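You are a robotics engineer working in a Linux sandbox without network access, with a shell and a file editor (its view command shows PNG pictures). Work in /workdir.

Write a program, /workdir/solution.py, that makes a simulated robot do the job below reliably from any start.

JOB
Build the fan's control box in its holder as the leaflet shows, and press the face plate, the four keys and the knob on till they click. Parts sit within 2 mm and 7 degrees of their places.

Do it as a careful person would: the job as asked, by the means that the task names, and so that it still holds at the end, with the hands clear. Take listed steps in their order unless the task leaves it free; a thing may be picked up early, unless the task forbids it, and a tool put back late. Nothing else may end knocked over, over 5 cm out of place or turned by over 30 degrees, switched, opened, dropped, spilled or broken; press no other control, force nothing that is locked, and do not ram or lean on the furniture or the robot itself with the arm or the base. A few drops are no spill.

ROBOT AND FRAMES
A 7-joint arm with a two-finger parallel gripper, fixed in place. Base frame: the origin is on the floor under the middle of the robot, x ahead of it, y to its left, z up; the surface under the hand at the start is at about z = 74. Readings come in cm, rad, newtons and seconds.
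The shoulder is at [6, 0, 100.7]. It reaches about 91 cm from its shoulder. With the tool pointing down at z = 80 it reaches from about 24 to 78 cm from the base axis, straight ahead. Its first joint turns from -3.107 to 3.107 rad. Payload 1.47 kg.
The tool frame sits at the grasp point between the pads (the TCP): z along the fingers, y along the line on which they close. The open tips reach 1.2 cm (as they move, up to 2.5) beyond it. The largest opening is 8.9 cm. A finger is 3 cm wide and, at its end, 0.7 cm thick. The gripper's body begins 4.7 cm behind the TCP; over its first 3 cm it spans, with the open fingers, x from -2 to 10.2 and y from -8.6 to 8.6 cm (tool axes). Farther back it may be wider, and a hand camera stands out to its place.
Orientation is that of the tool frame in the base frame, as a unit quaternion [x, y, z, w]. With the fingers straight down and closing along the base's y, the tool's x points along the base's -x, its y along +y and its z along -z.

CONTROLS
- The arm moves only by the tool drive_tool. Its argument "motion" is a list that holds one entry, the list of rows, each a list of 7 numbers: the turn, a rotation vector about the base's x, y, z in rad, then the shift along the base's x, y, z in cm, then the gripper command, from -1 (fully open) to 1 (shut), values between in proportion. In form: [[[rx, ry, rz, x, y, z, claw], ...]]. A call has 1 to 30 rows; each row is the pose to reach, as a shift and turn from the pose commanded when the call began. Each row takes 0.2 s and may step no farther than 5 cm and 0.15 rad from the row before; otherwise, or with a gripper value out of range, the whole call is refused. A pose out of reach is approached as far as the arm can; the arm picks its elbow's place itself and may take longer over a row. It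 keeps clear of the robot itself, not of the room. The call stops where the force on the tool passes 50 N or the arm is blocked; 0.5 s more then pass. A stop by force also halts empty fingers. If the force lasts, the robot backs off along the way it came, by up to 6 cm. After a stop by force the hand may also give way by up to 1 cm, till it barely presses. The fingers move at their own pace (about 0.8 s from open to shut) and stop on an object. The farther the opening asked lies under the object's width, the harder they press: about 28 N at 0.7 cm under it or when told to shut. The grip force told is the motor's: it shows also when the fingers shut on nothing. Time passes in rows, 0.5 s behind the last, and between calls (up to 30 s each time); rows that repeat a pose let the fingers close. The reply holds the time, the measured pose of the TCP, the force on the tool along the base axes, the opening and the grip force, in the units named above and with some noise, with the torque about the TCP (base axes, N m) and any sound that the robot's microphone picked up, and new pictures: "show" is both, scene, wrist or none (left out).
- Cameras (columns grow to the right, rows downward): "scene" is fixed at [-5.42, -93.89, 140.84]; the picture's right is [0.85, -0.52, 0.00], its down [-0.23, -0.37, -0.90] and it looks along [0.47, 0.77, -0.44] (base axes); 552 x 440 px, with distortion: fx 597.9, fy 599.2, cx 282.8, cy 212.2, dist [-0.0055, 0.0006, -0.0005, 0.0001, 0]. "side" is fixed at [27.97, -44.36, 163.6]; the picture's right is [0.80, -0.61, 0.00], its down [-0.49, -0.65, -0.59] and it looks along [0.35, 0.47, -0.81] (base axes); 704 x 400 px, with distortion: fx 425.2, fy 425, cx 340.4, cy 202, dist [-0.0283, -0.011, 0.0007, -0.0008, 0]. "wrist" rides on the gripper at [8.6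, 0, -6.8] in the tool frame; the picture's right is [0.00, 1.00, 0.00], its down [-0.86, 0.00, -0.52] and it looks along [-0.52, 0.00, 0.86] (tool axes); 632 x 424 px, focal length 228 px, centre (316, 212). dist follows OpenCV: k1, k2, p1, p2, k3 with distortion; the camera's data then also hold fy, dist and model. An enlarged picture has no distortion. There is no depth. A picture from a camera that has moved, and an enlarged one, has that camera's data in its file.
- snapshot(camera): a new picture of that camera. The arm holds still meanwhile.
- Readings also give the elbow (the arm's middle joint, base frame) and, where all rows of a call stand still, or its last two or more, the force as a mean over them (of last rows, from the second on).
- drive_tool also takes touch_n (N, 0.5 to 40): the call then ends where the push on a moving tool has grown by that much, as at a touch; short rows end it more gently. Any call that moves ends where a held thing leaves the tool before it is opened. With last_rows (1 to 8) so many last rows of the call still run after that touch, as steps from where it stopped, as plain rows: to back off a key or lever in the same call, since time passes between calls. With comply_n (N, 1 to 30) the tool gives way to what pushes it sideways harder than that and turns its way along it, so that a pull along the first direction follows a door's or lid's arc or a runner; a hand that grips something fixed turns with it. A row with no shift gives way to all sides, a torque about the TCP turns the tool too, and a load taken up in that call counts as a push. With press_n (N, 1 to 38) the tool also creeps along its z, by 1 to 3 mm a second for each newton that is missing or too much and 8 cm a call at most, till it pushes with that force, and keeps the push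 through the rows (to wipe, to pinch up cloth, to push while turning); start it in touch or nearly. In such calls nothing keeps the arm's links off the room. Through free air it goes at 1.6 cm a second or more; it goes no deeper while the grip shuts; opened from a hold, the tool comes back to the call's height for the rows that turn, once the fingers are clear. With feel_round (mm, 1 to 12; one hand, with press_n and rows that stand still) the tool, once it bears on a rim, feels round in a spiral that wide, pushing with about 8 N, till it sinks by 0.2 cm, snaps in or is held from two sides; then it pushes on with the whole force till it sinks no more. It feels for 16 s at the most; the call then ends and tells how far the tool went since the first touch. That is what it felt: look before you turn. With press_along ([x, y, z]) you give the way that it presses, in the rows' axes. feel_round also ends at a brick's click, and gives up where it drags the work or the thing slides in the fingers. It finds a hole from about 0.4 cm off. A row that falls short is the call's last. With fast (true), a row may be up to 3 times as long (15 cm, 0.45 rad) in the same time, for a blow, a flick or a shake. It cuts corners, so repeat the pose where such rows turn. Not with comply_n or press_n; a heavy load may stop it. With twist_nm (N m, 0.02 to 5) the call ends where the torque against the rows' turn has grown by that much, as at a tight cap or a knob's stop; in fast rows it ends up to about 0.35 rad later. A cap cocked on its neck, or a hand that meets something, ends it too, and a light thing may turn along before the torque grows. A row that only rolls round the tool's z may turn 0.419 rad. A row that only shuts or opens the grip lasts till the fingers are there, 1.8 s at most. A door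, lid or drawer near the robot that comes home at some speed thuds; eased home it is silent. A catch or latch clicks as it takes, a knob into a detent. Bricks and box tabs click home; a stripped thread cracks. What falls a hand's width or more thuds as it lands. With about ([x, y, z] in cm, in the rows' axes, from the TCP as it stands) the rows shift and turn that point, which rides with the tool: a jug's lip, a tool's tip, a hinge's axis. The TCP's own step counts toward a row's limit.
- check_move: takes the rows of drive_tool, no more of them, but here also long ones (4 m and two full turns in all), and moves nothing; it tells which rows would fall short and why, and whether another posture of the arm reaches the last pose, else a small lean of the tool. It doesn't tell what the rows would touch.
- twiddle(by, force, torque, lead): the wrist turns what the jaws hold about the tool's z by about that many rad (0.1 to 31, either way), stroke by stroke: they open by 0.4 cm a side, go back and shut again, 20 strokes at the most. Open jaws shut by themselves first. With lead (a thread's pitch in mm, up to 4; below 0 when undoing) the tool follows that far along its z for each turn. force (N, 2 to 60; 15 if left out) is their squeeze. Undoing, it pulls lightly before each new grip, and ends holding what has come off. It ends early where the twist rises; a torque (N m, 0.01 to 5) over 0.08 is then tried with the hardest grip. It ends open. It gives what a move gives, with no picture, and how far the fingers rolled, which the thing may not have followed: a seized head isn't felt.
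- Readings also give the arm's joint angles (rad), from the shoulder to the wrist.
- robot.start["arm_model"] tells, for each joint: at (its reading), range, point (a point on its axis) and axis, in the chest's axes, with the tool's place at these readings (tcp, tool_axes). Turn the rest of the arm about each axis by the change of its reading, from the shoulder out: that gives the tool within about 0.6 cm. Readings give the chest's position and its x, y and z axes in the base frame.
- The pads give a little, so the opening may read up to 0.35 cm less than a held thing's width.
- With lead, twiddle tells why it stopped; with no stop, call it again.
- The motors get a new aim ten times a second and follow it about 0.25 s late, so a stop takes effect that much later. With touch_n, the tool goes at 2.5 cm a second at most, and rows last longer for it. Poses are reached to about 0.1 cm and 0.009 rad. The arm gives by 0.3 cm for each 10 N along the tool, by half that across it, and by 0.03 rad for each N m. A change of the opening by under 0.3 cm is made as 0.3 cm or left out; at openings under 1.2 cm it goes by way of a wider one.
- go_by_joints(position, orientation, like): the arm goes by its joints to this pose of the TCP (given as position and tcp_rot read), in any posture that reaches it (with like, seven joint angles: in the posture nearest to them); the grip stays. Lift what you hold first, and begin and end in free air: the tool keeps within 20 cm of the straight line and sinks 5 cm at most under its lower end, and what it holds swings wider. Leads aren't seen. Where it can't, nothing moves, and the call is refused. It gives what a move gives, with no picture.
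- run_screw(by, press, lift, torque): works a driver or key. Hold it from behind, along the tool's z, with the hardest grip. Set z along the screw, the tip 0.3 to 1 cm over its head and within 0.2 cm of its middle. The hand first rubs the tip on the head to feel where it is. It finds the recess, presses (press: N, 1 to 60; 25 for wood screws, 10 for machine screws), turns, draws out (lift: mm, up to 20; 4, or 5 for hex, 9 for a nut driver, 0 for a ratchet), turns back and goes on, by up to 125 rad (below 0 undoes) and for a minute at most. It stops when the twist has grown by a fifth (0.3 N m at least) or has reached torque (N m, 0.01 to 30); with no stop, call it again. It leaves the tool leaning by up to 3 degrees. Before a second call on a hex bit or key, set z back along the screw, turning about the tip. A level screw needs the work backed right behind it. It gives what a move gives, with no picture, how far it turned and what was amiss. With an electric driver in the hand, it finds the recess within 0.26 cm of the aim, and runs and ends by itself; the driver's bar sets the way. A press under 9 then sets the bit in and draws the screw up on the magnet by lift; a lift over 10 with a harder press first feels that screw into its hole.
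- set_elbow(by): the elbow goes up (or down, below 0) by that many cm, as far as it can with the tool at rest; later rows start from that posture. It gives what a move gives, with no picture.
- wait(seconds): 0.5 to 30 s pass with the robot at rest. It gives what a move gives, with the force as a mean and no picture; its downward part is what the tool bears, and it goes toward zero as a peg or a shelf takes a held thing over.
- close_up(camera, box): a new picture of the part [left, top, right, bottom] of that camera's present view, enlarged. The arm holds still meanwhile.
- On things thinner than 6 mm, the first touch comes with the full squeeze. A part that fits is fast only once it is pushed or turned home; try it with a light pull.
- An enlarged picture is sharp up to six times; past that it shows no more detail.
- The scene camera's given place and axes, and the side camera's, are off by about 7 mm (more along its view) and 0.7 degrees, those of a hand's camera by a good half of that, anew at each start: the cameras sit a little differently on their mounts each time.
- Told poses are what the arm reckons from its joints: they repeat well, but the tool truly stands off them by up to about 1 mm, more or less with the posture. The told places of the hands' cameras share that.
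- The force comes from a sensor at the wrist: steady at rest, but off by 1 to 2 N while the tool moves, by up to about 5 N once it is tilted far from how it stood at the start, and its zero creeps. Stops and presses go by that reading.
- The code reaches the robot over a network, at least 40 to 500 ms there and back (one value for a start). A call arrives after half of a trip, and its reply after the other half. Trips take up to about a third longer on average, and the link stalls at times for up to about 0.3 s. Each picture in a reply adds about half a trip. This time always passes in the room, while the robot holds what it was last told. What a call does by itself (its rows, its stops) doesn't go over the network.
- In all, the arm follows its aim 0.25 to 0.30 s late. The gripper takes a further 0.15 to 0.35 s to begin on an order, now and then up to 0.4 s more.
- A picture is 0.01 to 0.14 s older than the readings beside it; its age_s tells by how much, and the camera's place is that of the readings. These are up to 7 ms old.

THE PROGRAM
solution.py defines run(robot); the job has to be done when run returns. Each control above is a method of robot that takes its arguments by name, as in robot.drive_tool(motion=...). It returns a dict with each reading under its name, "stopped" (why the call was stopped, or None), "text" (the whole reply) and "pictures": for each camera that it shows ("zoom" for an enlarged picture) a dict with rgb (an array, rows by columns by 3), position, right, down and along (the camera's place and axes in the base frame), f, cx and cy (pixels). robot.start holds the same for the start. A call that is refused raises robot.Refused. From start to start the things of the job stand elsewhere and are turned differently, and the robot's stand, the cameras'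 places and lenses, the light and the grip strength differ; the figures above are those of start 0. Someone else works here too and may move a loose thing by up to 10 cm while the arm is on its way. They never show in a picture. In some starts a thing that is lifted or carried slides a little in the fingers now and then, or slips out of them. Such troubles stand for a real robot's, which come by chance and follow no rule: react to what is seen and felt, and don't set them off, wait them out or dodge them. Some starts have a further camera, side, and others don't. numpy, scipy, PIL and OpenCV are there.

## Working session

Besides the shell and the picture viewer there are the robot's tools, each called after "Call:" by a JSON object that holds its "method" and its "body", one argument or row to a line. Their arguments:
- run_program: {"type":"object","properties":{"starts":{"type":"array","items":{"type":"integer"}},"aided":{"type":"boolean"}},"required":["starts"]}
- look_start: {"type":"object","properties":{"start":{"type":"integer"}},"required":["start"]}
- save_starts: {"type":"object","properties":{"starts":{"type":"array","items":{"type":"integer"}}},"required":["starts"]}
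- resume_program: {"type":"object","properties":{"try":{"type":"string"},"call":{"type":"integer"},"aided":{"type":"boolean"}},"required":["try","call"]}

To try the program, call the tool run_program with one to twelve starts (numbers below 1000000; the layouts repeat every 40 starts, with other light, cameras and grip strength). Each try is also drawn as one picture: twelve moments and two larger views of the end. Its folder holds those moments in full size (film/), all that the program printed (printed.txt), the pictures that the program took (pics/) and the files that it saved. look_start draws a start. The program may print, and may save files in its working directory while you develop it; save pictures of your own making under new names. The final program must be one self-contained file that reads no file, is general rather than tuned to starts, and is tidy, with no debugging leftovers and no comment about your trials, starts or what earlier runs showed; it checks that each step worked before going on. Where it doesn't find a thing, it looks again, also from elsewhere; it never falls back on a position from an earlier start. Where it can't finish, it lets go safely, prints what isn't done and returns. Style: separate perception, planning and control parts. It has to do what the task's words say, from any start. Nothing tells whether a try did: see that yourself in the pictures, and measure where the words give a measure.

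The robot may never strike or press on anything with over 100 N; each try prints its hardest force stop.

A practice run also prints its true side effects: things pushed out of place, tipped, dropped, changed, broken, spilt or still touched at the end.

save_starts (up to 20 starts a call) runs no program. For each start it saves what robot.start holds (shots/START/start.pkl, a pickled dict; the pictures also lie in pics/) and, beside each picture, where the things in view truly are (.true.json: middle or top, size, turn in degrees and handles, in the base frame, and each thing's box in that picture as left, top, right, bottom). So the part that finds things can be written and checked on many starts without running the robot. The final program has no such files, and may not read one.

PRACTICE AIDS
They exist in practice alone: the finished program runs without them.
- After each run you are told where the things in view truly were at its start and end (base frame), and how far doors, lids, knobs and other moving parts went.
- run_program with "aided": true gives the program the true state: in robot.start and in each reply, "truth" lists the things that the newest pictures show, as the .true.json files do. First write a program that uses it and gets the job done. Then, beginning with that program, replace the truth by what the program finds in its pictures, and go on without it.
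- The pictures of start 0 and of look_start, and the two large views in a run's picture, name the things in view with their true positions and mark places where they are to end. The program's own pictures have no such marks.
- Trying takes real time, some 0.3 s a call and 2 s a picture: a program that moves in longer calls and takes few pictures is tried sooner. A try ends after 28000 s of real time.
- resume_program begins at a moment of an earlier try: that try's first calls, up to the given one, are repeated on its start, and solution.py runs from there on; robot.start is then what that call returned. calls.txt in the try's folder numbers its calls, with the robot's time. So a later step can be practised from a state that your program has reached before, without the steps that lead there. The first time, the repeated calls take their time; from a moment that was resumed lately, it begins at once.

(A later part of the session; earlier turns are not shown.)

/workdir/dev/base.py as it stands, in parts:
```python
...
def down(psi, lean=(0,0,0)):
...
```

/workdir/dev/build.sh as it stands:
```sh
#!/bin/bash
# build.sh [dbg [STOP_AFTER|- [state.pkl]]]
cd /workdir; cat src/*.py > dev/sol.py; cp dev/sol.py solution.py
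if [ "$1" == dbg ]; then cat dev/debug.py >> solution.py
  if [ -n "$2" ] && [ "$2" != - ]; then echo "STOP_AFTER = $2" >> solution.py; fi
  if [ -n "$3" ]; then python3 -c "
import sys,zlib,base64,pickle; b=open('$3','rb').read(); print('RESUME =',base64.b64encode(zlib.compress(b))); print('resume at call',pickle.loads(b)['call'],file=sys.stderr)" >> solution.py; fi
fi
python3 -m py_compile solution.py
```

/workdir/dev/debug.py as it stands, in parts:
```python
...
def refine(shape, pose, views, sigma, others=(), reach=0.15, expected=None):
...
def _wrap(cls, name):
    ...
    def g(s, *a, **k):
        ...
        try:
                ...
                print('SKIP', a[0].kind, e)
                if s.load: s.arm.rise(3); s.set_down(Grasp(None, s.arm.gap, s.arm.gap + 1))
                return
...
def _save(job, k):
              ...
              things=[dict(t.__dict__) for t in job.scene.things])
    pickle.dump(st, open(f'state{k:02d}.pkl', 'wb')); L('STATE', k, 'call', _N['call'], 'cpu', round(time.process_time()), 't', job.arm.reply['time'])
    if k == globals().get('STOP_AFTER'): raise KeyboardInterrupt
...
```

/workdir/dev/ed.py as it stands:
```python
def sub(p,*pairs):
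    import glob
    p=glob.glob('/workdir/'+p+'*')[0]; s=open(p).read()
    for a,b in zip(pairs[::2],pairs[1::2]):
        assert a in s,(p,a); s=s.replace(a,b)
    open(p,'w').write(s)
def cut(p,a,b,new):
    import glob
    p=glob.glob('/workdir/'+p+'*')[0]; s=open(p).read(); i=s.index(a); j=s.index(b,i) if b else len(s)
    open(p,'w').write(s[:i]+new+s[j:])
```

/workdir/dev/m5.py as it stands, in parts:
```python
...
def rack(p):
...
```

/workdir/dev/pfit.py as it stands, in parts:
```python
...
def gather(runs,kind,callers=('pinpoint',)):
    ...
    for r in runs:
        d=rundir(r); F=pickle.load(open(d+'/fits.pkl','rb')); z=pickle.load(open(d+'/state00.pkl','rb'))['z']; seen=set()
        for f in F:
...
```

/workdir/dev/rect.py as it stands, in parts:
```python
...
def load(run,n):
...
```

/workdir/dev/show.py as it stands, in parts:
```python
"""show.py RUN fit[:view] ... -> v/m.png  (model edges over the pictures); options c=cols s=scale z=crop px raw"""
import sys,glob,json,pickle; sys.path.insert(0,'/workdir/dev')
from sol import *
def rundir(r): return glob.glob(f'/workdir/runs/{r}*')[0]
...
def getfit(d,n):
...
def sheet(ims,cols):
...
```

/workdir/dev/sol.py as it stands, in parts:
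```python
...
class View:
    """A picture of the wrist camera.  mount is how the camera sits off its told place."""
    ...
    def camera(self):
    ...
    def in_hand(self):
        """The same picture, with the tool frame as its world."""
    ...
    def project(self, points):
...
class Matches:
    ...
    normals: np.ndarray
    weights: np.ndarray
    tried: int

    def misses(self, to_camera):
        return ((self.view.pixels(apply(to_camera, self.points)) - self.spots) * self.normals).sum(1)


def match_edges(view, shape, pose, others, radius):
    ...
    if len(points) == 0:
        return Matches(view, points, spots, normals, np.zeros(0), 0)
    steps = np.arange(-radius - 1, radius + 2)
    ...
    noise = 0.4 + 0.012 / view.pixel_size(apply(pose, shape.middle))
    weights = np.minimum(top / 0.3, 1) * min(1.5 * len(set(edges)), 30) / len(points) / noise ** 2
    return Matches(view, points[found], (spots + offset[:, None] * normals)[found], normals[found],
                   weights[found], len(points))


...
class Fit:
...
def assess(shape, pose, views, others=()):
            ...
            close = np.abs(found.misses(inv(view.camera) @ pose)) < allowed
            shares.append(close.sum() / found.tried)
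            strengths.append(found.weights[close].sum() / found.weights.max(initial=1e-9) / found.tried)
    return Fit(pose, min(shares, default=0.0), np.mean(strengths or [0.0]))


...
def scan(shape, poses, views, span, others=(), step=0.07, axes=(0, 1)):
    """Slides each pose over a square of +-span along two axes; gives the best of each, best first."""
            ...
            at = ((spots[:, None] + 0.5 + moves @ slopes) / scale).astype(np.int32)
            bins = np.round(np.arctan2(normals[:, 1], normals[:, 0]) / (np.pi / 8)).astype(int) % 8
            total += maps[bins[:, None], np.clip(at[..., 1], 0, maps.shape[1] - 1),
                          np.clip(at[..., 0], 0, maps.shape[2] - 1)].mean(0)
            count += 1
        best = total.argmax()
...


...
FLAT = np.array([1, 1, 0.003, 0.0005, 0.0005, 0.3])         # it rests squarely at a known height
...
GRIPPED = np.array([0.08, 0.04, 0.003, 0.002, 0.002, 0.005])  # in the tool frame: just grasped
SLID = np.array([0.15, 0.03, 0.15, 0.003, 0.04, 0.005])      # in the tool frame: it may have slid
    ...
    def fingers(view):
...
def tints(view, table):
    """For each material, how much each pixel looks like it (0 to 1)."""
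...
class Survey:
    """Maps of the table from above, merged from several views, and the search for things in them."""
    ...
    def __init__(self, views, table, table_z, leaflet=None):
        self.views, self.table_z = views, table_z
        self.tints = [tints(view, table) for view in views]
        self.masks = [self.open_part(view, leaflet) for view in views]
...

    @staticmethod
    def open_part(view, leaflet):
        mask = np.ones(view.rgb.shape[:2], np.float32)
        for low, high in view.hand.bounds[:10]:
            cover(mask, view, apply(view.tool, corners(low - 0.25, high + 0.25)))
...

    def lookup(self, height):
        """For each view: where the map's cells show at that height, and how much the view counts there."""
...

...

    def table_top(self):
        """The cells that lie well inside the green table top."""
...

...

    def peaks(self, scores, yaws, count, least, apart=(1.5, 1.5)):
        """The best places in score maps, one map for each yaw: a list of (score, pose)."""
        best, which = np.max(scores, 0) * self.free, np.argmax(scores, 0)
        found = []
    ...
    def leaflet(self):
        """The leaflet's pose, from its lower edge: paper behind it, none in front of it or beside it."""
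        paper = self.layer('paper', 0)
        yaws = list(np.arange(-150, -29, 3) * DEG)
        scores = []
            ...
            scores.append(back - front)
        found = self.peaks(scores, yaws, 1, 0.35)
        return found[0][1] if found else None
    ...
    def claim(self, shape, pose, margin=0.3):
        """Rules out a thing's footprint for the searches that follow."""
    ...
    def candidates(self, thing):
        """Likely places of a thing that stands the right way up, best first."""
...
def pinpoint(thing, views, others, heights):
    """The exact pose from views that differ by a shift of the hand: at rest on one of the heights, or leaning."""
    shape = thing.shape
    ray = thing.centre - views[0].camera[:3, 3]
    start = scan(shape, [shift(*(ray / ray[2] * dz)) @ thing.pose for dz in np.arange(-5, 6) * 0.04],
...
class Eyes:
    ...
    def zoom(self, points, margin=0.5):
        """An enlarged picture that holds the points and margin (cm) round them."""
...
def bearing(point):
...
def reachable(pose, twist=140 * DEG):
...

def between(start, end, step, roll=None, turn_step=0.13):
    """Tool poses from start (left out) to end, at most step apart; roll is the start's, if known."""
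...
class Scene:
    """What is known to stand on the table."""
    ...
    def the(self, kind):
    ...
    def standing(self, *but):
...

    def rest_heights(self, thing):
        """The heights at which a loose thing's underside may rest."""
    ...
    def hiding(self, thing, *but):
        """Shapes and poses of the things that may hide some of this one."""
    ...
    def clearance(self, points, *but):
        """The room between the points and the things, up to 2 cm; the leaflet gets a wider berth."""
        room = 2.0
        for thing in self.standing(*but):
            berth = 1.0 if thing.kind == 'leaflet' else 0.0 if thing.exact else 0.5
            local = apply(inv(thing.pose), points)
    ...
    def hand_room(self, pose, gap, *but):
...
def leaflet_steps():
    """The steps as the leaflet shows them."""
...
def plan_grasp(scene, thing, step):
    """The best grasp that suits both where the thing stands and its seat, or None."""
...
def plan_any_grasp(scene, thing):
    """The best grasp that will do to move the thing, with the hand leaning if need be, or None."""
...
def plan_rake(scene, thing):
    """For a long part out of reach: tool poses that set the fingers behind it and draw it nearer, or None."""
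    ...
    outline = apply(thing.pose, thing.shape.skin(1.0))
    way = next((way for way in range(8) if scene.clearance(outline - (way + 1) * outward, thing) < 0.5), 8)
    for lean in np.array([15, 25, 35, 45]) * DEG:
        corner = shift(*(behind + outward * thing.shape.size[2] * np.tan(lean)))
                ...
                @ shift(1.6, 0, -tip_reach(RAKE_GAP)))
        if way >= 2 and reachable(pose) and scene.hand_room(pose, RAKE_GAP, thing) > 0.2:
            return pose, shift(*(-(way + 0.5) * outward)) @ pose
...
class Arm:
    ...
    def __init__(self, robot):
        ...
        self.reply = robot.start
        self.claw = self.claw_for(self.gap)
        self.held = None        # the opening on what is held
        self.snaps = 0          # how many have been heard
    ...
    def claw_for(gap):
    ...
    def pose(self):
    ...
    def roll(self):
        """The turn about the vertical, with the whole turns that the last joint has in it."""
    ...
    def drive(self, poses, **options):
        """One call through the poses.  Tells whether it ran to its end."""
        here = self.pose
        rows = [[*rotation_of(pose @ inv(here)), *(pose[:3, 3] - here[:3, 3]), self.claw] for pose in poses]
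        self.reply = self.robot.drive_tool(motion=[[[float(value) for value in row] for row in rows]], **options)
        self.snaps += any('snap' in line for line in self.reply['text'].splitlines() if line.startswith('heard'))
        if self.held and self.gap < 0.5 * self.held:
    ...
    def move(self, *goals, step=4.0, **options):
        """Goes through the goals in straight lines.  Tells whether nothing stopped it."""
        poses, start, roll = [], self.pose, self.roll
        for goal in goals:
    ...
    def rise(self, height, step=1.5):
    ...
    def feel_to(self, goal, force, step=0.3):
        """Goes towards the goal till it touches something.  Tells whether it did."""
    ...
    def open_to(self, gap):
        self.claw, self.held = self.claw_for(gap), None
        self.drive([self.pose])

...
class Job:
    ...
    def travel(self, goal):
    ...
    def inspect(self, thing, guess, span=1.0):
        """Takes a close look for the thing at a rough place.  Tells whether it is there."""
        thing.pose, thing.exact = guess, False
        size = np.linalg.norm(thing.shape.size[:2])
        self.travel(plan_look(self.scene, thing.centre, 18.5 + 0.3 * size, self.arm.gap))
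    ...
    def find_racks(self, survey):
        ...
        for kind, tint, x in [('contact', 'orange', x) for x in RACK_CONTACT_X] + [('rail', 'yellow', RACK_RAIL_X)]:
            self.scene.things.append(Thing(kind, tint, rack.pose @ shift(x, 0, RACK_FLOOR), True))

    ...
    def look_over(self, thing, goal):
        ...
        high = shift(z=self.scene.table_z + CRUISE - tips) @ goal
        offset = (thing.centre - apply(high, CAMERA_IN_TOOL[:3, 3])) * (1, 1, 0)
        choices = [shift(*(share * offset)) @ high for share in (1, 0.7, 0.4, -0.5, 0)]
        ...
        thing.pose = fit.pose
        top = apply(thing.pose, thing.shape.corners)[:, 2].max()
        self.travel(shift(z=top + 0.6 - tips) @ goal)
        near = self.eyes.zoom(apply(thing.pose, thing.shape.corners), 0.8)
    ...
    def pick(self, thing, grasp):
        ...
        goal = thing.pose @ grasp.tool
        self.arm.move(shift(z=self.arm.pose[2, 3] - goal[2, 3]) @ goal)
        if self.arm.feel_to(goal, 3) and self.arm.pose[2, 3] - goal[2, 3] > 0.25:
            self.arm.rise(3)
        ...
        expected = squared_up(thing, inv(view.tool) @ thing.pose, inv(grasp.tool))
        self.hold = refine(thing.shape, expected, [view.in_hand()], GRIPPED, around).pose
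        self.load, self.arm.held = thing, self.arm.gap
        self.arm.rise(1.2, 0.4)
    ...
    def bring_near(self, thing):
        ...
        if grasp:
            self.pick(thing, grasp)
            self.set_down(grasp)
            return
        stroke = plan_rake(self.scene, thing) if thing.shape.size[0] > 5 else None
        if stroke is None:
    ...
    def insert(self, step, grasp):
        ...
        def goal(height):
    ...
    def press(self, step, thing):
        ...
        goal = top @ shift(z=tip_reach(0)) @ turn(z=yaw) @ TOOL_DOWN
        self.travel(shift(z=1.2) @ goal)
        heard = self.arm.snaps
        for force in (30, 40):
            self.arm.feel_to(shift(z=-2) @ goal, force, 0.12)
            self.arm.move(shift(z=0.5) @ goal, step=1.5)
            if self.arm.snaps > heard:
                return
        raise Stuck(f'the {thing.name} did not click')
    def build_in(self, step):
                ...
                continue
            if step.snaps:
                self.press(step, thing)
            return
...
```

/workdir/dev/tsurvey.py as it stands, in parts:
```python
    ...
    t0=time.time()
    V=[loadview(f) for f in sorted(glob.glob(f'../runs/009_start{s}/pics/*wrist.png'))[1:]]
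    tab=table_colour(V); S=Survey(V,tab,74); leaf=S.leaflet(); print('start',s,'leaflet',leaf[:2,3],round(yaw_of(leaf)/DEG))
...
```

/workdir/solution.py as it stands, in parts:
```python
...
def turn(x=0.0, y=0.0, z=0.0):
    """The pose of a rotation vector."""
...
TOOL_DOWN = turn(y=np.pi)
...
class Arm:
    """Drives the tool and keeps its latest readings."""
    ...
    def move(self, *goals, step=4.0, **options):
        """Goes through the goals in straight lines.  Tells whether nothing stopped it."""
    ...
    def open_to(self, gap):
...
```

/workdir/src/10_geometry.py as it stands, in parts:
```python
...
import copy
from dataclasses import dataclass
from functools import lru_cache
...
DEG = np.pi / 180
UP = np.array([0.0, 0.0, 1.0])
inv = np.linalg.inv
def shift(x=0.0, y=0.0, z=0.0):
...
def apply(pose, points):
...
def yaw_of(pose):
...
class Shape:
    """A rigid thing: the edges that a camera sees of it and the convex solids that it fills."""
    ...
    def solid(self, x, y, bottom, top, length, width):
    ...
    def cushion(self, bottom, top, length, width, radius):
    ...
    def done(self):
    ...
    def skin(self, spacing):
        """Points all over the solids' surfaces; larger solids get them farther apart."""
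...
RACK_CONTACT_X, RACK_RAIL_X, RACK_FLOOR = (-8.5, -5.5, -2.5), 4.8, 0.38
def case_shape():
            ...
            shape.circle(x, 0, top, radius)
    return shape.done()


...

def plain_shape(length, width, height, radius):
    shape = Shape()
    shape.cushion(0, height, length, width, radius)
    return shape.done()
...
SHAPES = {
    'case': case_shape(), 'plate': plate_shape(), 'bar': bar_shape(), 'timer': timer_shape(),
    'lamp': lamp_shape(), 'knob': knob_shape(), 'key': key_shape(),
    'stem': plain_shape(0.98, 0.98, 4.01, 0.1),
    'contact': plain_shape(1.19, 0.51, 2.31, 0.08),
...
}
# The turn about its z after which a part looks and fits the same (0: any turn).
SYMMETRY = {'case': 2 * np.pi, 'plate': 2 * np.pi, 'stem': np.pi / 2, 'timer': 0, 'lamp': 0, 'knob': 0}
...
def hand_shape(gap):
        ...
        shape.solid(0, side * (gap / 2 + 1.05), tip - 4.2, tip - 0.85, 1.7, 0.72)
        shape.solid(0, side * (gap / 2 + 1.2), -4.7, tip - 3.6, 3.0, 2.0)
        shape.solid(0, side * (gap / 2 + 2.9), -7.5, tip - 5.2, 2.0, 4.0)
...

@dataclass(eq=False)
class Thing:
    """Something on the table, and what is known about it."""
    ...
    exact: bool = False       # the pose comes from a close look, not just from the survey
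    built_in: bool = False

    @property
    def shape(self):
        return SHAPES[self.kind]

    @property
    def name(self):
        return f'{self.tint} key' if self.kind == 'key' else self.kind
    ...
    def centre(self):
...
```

View /workdir/v/m.png

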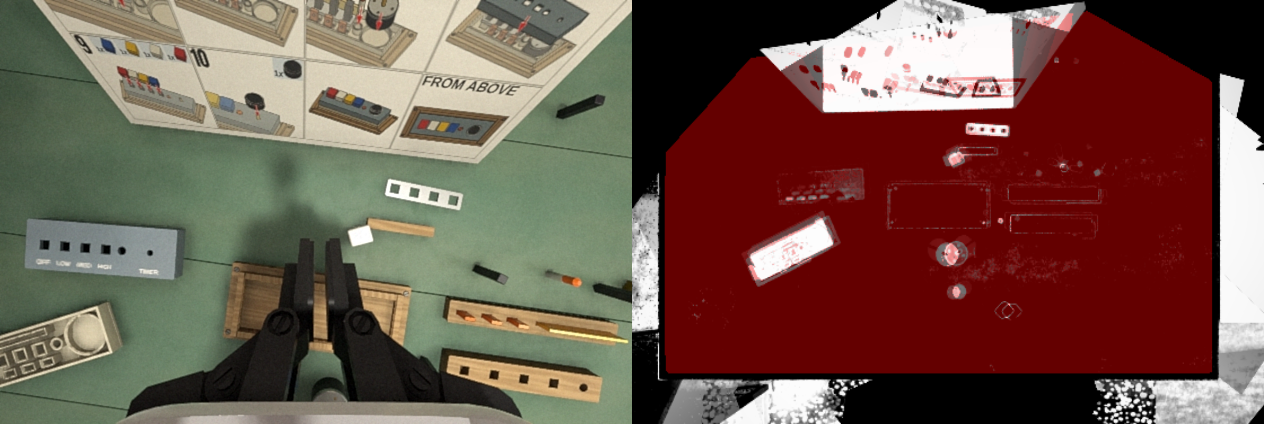

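```bash
cd /workdir && cat > /tmp/e6.py <<'E'
import sys; sys.path.insert(0,'/workdir/dev')
from ed import *
# geometry
sub('src/10','''def plain_shape(length, width, height, radius):
    shape = Shape()
    shape.cushion(0, height''','''def plain_shape(length, width, height, radius, bottom=0.0):
    shape = Shape()
    shape.cushion(bottom, height''','''# The turn about its z after''','''# What shows of the parts that stand in the rack.
RACKED = {'contact': plain_shape(1.19, 0.51, 2.31, 0.08, 0.72), 'rail': plain_shape(8.78, 0.39, 2.3, 0.07, 0.72)}
# The turn about its z after''','''    built_in: bool = False
''','''    racked: bool = False
    built_in: bool = False
''','''    @property
    def name(''','''    @property
    def visible(self):
        return RACKED[self.kind] if self.racked else self.shape

    @property
    def name(''')
# fitting
sub('src/20','''@dataclass
class Matches:''','''def balanced(normals):
    """Shares for edge points that give the few across a long thing a say against the many along it."""
    bins = np.round(np.arctan2(normals[:, 1], normals[:, 0]) / (np.pi / 8)).astype(int) % 8
    counts = np.bincount(bins, minlength=8)
    shares = (counts + (np.roll(counts, 1) + np.roll(counts, -1)) / 2 + 3)[bins] ** -0.6
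    return bins, shares / shares.sum()


@dataclass
class Matches:''','''    weights: np.ndarray
    tried: int
''','''    weights: np.ndarray
    shares: np.ndarray      # of all model points, found or not
    clarity: np.ndarray
    tried: int
''','Matches(view, points, spots, normals, np.zeros(0), 0)','Matches(view, points, spots, normals, *np.zeros((3, 0)), 0)',
'''    weights = np.minimum(top / 0.3, 1) * min(''','''    clarity = np.minimum(top / 0.3, 1)
    weights = clarity * min(''','''weights[found], len(points))''','''weights[found], balanced(normals)[1][found], clarity[found], len(points))''',
'''            shares.append(close.sum() / found.tried)
            strengths.append(found.weights[close].sum() / found.weights.max(initial=1e-9) / found.tried)
''','''            shares.append(found.shares[close].sum())
            strengths.append((found.shares * found.clarity)[close].sum())
''','''            bins = np.round(np.arctan2(normals[:, 1], normals[:, 0]) / (np.pi / 8)).astype(int) % 8
            total += maps[bins[:, None], np.clip(at[..., 1], 0, maps.shape[1] - 1),
                          np.clip(at[..., 0], 0, maps.shape[2] - 1)].mean(0)
''','''            bins, shares = balanced(normals)
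            total += shares @ maps[bins[:, None], np.clip(at[..., 1], 0, maps.shape[1] - 1),
                                   np.clip(at[..., 0], 0, maps.shape[2] - 1)]
''')
# survey
cut('src/30','        self.tints = [tints','    @staticmethod','''        self.weights = [self.open_part(view, leaflet) * self.steepness(view) for view in views]
        self.tints = [{tint: (255 * weight * share).astype(np.uint8) for tint, share in tints(view, table).items()}
                      for view, weight in zip(views, self.weights)]
        self.grid = np.stack(np.meshgrid(self.XS, self.YS, [0.0], indexing='ij'), -1)[:, :, 0]
        self.layers = {}
        self.free = self.table_top()
        if leaflet is not None:
            self.claim(SHAPES['leaflet'], leaflet, 0.8)

    @staticmethod
    def steepness(view):
        """How much each pixel counts: the more, the more nearly it looks straight down."""
        spots = np.stack(np.meshgrid(*(np.arange(n) for n in view.size)), -1)
        rays = np.dstack([(spots - view.centre) / view.f, np.ones(spots.shape[:2])]) @ view.camera[:3, :3].T
        return ((np.minimum(rays[..., 2], 0) ** 2 / (rays ** 2).sum(-1)) ** 2).astype(np.float32)

''')
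cut('src/30','    def lookup(','    def table_top','''    def spread(self, pictures, height):
        """The sum of one picture for each view, as they fall on the map at that height."""
        cells = np.array([[0, self.CELL, self.XS[0]], [self.CELL, 0, self.YS[0]], [0, 0, self.table_z + height], [0, 0, 1]])
        total = 0
        for view, picture in zip(self.views, pictures):
            lens = np.array([[view.f, 0, view.centre[0], 0], [0, view.f, view.centre[1], 0], [0, 0, 1, 0]])
            total += cv2.warpPerspective(picture.astype(np.float32), lens @ inv(view.camera) @ cells,
                                         (len(self.YS), len(self.XS)), flags=cv2.INTER_LINEAR | cv2.WARP_INVERSE_MAP)
        return total

    def layer(self, tint, height):
        if (tint, height) not in self.layers:
            self.layers[tint, height] = (self.spread([maps[tint] for maps in self.tints], height) / 255
                                         / (self.spread(self.weights, height) + 0.01))
        return self.layers[tint, height]

''')
sub('src/30','''apart=(1.5, 1.5)):''','''apart=(1.5, 1.5), allowed=None):''','np.max(scores, 0) * self.free, np.argmax(scores, 0)','np.max(scores, 0) * (self.free if allowed is None else allowed), np.argmax(scores, 0)',
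'found = self.peaks(scores, yaws, 1, 0.35)','found = self.peaks(scores, yaws, 1, 0.35, allowed=cv2.dilate(self.free, np.ones((61, 61), np.uint8)))')
sub('src/35','''    shape = thing.shape
    ray =''','''    shape = thing.visible
    ray =''')
# control
sub('src/50','''        here = self.pose
''','''        here = self.aim
''','''        self.claw = self.claw_for(self.gap)
''','''        self.aim = self.pose    # the commanded pose, from which rows count
        self.claw = self.claw_for(self.gap)
''','''        self.snaps += any(''','''        bent = not self.reply['stopped'] and np.linalg.norm(self.reply['force']) > 4
        self.aim = poses[-1] if bent else self.pose
        self.snaps += any(''','poses, start, roll = [], self.pose, self.roll','poses, start, roll = [], self.aim, self.roll','self.drive([self.pose])','self.drive([self.aim])')
# job
cut('src/60','        offset = (thing.centre - apply(high','        top = apply(thing.pose','''        ahead = (apply(inv(goal), apply(thing.pose, thing.shape.corners))[:, 0].max() - 1.5) * goal[:3, 0]
        offset = (goal[:3, 3] + ahead - apply(high, CAMERA_IN_TOOL[:3, 3])) * (1, 1, 0)
        choices = [shift(*(share * offset)) @ high for share in (1, 0.7, 0.4, -0.5, 0)]
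        self.travel(next(pose for pose in choices
                         if pose is choices[-1] or reachable(pose) and self.scene.hand_room(pose, self.arm.gap) > 0.5))
        others = self.scene.hiding(thing)
        above = self.eyes.zoom(apply(thing.pose, thing.shape.corners), 0.8)
        rough = scan(thing.visible, [thing.pose], [above], 0.2 if thing.racked else 0.35, others, 0.05)[0]
        fit = refine(thing.visible, rough, [above], FLAT, others)
        if fit.support < 0.45:
            raise Mislaid
        thing.pose = fit.pose
''')
sub('src/60','''rack.pose @ shift(x, 0, RACK_FLOOR), True))''','''rack.pose @ shift(x, 0, RACK_FLOOR), exact=True, racked=True))''',
'''refine(thing.shape, expected, [view.in_hand()], GRIPPED, around).pose
''','''refine(thing.visible, expected, [view.in_hand()], GRIPPED, around).pose
        thing.racked = False
''','''        thing.pose, thing.exact = guess, False
''','''        thing.pose, thing.exact, thing.racked = guess, False, False
''','''        heard = self.arm.snaps
        for force in (30, 40):
            self.arm.feel_to(shift(z=-2) @ goal, force, 0.12)
''','''        heard = self.arm.snaps
        # The arm gives outward under a push from below, so the stroke leans inward.
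        inward = -0.1 * np.array([np.cos(bearing(goal[:3, 3])), np.sin(bearing(goal[:3, 3])), 0])
        for force in (12, 24, 34, 40):
            self.arm.feel_to(shift(*(3.2 * (inward - UP))) @ goal, force, 0.15)
''','''                self.pick(thing, grasp)
                self.insert(step, grasp)
''','''                self.pick(thing, grasp)
                heard = self.arm.snaps
                self.insert(step, grasp)
''','''            if step.snaps:
''','''            if step.snaps and self.arm.snaps == heard:
''','''        self.travel(shift(z=1.2) @ goal)
''','''        self.travel(shift(z=1.2 if step.kind == 'knob' else 0.6) @ goal)
''')
sub('dev/debug.py',"'t', job.arm.reply['time'])","'t', job.arm.reply['time'], 'MB', __import__('resource').getrusage(0).ru_maxrss // 1024)","if s.load: s.arm.rise(3); s.set_down","if s.load: s.arm.rise(3); s.load.pose = None; s.set_down")
E
python3 /tmp/e6.py && dev/build.sh dbg && cd dev && cat > t1.py <<'E'
from show import *
import resource,time
for r in ('018_start2','018_start6','019_start7'):
    d=rundir(r); st=pickle.load(open(d+'/state00.pkl','rb')); sc=Scene(st['z']); sc.things=[Thing(**t) for t in st['things']]
    V=[]
    for f in sorted(glob.glob(d+'/pics/*wrist.png'))[1:10]:
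        c=json.load(open(f[:-4]+'.json')); c['rgb']=cv2.imread(f)[:,:,::-1].copy(); v=View(c,np.eye(4),.6,st['mount']); v.tool=v.told@inv(CAMERA_IN_TOOL); V.append(v)
    t=time.time(); lf=Survey(V,st['table'],74).leaflet(); S=Survey(V,st['table'],74,lf); print(np.round(lf[:2,3]-sc.the('holder').pose[:2,3],1),yaw_of(lf)/DEG,end=' ')
    print([(t.kind,round(min(np.linalg.norm(p[:2,3]-t.pose[:2,3]) for _,p in S.candidates(t)),1)) for t in sc.standing() if t.kind in('stem','key','lamp','case','plate','timer','bar','knob')].__repr__().replace('np.float64',''),resource.getrusage(0).ru_maxrss//1024)
f=getfit(d,272); p0=sc.the('rail').pose; sh=RACKED['rail']
fit=refine(sh,scan(sh,[p0],f['V'],.2,f['O'],.05)[0],f['V'],FLAT,f['O']); print(fit.support,fit.pose[:3,3])
f=getfit(d,276); print(assess(f['shape'],f['pose'],f['V']).support)
fit=refine(f['shape'],scan(f['shape'],[f['pose']],f['V'],.6,(),.05,(0,2))[0],f['V'],SLID); print(fit.support,fit.pose[:3,3]-f['pose'][:3,3])
E
python3 t1.py
```

```text
[21.9 -6. ] -93.0 [('case', (0.1)), ('plate', (0.2)), ('timer', (0.4)), ('bar', (0.2)), ('knob', (0.1)), ('key', (0.1)), ('key', (0.2)), ('key', (0.2)), ('key', (0.2)), ('stem', (0.4)), ('stem', (0.5)), ('stem', (0.7)), ('stem', (0.5)), ('lamp', (0.1))] 257
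[23. -1.] -90.0 [('case', (0.1)), ('timer', (0.3)), ('bar', (0.2)), ('knob', (0.2)), ('key', (0.6)), ('key', (0.5)), ('key', (0.4)), ('key', (0.2)), ('stem', (0.6)), ('stem', (0.5)), ('stem', (0.8)), ('stem', (0.5))] 324
[20.   4.5] -90.0 [('case', (0.1)), ('plate', (0.1)), ('timer', (0.0)), ('bar', (0.1)), ('knob', (0.1)), ('key', (0.2)), ('key', (0.0)), ('key', (0.2)), ('key', (0.2)), ('stem', (0.1)), ('stem', (0.2)), ('stem', (0.3)), ('stem', (0.2)), ('lamp', (0.1))] 325
0.8589493179762155 [ 63.5571359  -22.38241589  74.36741007]
0.797824515511617
0.7611361513016279 [-0.52928694 -0.00579526 -0.02988205]
```

```bash
cd /workdir && python3 -c "
import sys; sys.path.insert(0,'dev')
from ed import *
sub('src/30','apart=(1.5, 1.5), allowed=None):','apart=(1.5, 1.5)):','(self.free if allowed is None else allowed)','self.free',', allowed=cv2.dilate(self.free, np.ones((61, 61), np.uint8)))',')')" && dev/build.sh && cat >> solution.py <<'E'


def run(robot):
    import pickle
    arm = Arm(robot); sc = robot.start['pictures']['scene']; out = []
    C = shift(*sc['position']); C[:3, :3] = np.column_stack([sc['right'], sc['down'], sc['along']])
    at = np.array([40., -25., 112.]); a = np.arctan2(*(at - C[:3, 3])[1::-1])
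    for roll, gaps in ((a + np.pi, (7.2, 2.7, 0.5)), (a + np.pi / 2, (2.7,))):
        arm.move(shift(*at) @ turn(z=roll) @ TOOL_DOWN)
        for g in gaps:
            arm.open_to(g)
            p = apply(inv(C), at + (0, 0, 6)); u = np.array([sc['cx'], sc['cy']]) + sc['f'] * p[:2] / p[2]
            r = robot.close_up(camera='scene', box=[int(max(u[0] - 100, 0)), int(max(u[1] - 80, 0)), int(u[0] + 100), int(u[1] + 80)])
            out.append((r['pictures']['zoom'], arm.pose, arm.gap))
    pickle.dump(out, open('hand.pkl', 'wb'))
E
```

```text
(no output)
```

Call:
{"method": "run_program", "body": {
  "starts": [0],
  "aided": true
}}

```text
start 0: the program ran to its end; ended at 14 s after 10 calls; force stops 0; side effects: none; picture: runs/020_start0/film.png
truly, at the start (base frame, cm): cream switch case middle [51.8, 29.6, 74.8], turned -86.0 degrees; black key stem middle [78.7, -6.0, 76.0], turned -19.0 degrees; black key stem middle [68.9, -12.3, 76.0], turned -54.0 degrees; black key stem middle [65.6, -24.5, 76.0], turned 41.0 degrees; black key stem middle [70.2, -28.1, 76.0], turned 124.0 degrees; orange pilot lamp middle [51.6, 4.9, 75.7], turned 81.0 degrees; steel latch bar middle [72.5, -0.7, 75.1], turned -89.0 degrees; copper speed contact middle [63.5, -9.0, 75.5], turned -90.0 degrees; copper speed contact middle [63.5, -12.0, 75.5], turned -90.0 degrees; copper speed contact middle [63.5, -15.0, 75.5], turned -90.0 degrees; brass contact rail middle [63.5, -22.3, 75.5], turned -90.0 degrees; clockwork timer middle [43.8, 1.9, 76.1], turned 119.0 degrees; grey face plate middle [69.2, 36.8, 74.8], turned -83.0 degrees; red push key middle [63.6, -32.7, 74.7], turned -129.0 degrees; white push key middle [62.6, 22.6, 74.7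], turned -154.0 degrees; yellow push key middle [52.8, -30.1, 74.7], turned -52.0 degrees
truly, at the end (base frame, cm): cream switch case middle [51.8, 29.6, 74.8], turned -86.0 degrees; black key stem middle [78.7, -6.0, 76.0], turned -19.0 degrees; black key stem middle [68.9, -12.3, 76.0], turned -54.0 degrees; black key stem middle [65.6, -24.5, 76.0], turned 41.0 degrees; black key stem middle [70.2, -28.1, 76.0], turned 124.0 degrees; orange pilot lamp middle [51.6, 4.9, 75.7], turned 81.0 degrees; steel latch bar middle [72.5, -0.7, 75.1], turned -89.0 degrees; copper speed contact middle [63.5, -9.0, 75.5], turned -90.0 degrees; copper speed contact middle [63.5, -12.0, 75.5], turned -90.0 degrees; copper speed contact middle [63.5, -15.0, 75.5], turned -90.0 degrees; brass contact rail middle [63.5, -22.3, 75.5], turned -90.0 degrees; clockwork timer middle [43.8, 1.9, 76.1], turned 119.0 degrees; grey face plate middle [69.2, 36.8, 74.8], turned -83.0 degrees; red push key middle [63.6, -32.7, 74.7], turned -129.0 degrees; white push key middle [62.6, 22.6, 74.7], turned -154.0 degrees; yellow push key middle [52.8, -30.1, 74.7], turned -52.0 degrees
```

```bash
cd /workdir/dev && cat > thand.py <<'E'
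from show import *
ims=[]
for k,(pic,tool,gap) in enumerate(pickle.load(open(rundir('020')+'/hand.pkl','rb'))):
    v=View(pic,tool,gap,np.eye(4)); ax=(0,1,0) if k<3 else (1,0,0)
    # rectify onto the tool's yz (or xz) plane, 20 px/cm
    g=np.stack(np.meshgrid(np.arange(-12,12,.04),np.arange(-17,4,.04)),-1); P=g[...,:1]*np.array(ax)+g[...,1:]*np.array([0,0,1])
    im=cv2.remap((255*(v.rgb/255.)**.7).astype('u1'),v.project(apply(tool,P)).astype('f4'),None,cv2.INTER_CUBIC)
    px=lambda a,z:(int((a+12)/.04),int((z+17)/.04))
    for lo,hi in v.hand.bounds+[(np.array([3.5,-2.1,-12.6]),np.array([10.5,2.1,-7.4]))]: cv2.rectangle(im,px(lo@ax,lo[2]),px(hi@ax,hi[2]),(255,0,255),1)
    ims.append(im)
sheet(ims,2)
E
python3 thand.py
```

```text
(no output)
```

View /workdir/v/m.png

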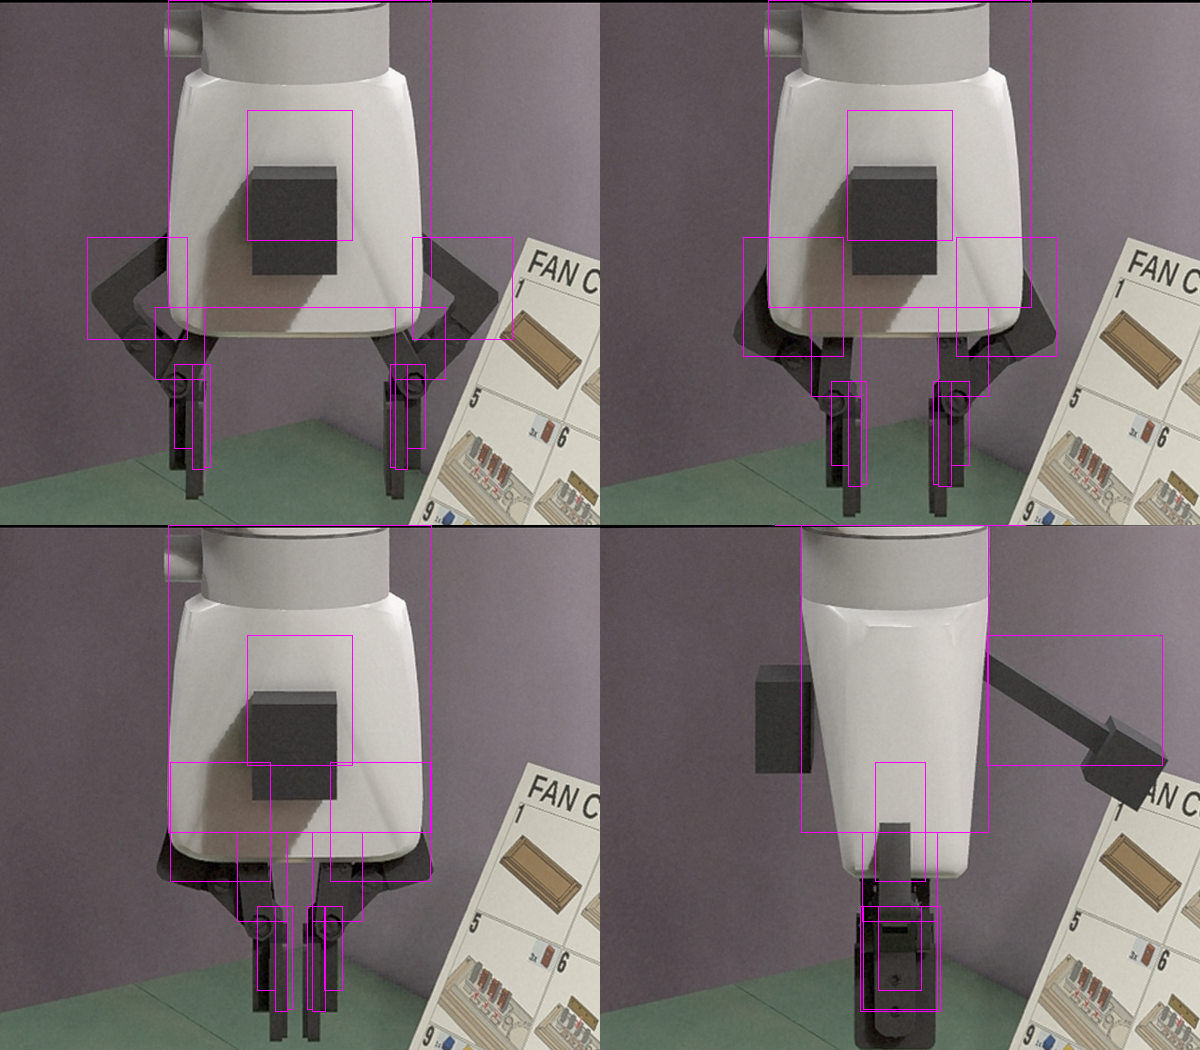

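```bash
cd /workdir && cat > /tmp/e7.py <<'E'
import sys; sys.path.insert(0,'/workdir/dev')
from ed import *
cut('src/10',"        shape.solid(0, side * (gap / 2 + 1.2)","    return shape\n",'''        shape.solid(0, side * (gap / 2 + 1.05), -4.7, tip - 3.9, 3.0, 1.7)
        shape.solid(0, side * (gap / 2 + 2.6), -6.5, tip - 5.0, 1.8, 1.6)
        shape.solid(0, side * (gap / 2 + 4.3), -7.5, tip - 6.2, 1.6, 1.8)
    shape.fingers = list(shape.bounds)
    shape.solid(0, 0, -9, -4.7, 5.4, 10.2)
    shape.solid(0, 0, -17, -9, 7.4, 10.2)
    shape.solid(-4.5, 0, -12.8, -8.4, 2.4, 3.6)
    shape.solid(0, 0, -32, -17, 10, 10)
    shape.done()
    camera = Shape()
    camera.solid(9.2, 0, -10.6, -6.8, 3.8, 4.2)
    camera.solid(5.5, 0, -13, -9, 4.0, 2.0)
    shape.body = np.concatenate([shape.skin(0.25), camera.skin(0.7)])
''')
sub('src/30','view.hand.bounds[:10]','view.hand.fingers','np.arange(-150, -29, 3)','np.arange(-135, -44, 1.5)')
sub('src/40',"berth = 1.0 if thing.kind == 'leaflet' else 0.0 if thing.exact else 0.5","berth = 0.0 if thing.exact else 0.5",
'up to 2 cm; the leaflet gets a wider berth.','up to 2 cm; roughly known ones get a wider berth.',
'''    def rest_heights(''','''    def supposing(self, thing, pose):
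        """A scene and a thing like these, but with the thing elsewhere."""
        scene, moved = copy.copy(self), replace(thing, pose=pose)
        scene.things = [moved if other is thing else other for other in self.things]
        return scene, moved

    def rest_heights(''',
'''    way = next((way for way in range(8) if scene.clearance(outline - (way + 1) * outward, thing) < 0.5), 8)
''','''    way = 0
    while way < 8 and scene.clearance(outline - (way + 1) * outward, thing) > 0.3:
        way += 1
        if plan_any_grasp(*scene.supposing(thing, shift(*((1 - way) * outward)) @ thing.pose)):
            break
''','if way >= 2 and reachable','if way and reachable')
sub('src/10','import dataclass','import dataclass, replace')
sub('src/60','''        self.arm.move(shift(z=self.arm.pose[2, 3] - goal[2, 3]) @ goal)
''','''        self.arm.move(lifted(goal, self.arm.pose[2, 3] - goal[2, 3]))
''','self.travel(shift(z=top + 0.6 - tips) @ goal)','self.travel(lifted(goal, top + 0.6 - tips))')
sub('src/40','''def between(''','''def lifted(pose, height):
    """A tool pose raised by that much, as nearly straight up as can be without moving across the fingers."""
    way = UP - pose[2, 1] * pose[:3, 1]
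    return shift(*(way * height / way[2])) @ pose


def between(''')
E
python3 /tmp/e7.py && dev/build.sh dbg && cd dev && cat > t1.py <<'E'
from show import *
d=rundir('019_start7'); st=pickle.load(open(d+'/state05.pkl','rb')); sc=Scene(st['z']); sc.things=[Thing(**t) for t in st['things']]
th=sc.the('bar'); print(plan_grasp(sc,th,leaflet_steps()[5]), plan_rake(sc,th) is not None)
E
python3 t1.py
```

```text
Grasp(tool=array([[ 1.00000000e+00, -1.22464680e-16, -1.22464680e-16,
        -1.20000000e+00],
       [-1.22464680e-16, -1.00000000e+00,  1.49975978e-32,
         1.46957616e-16],
       [-1.22464680e-16,  0.00000000e+00, -1.00000000e+00,
         2.54000000e+00],
       [ 0.00000000e+00,  0.00000000e+00,  0.00000000e+00,
         1.00000000e+00]]), width=np.float64(2.0), opening=np.float64(2.7), seat_turn=np.float64(-3.141592653589793)) True
```

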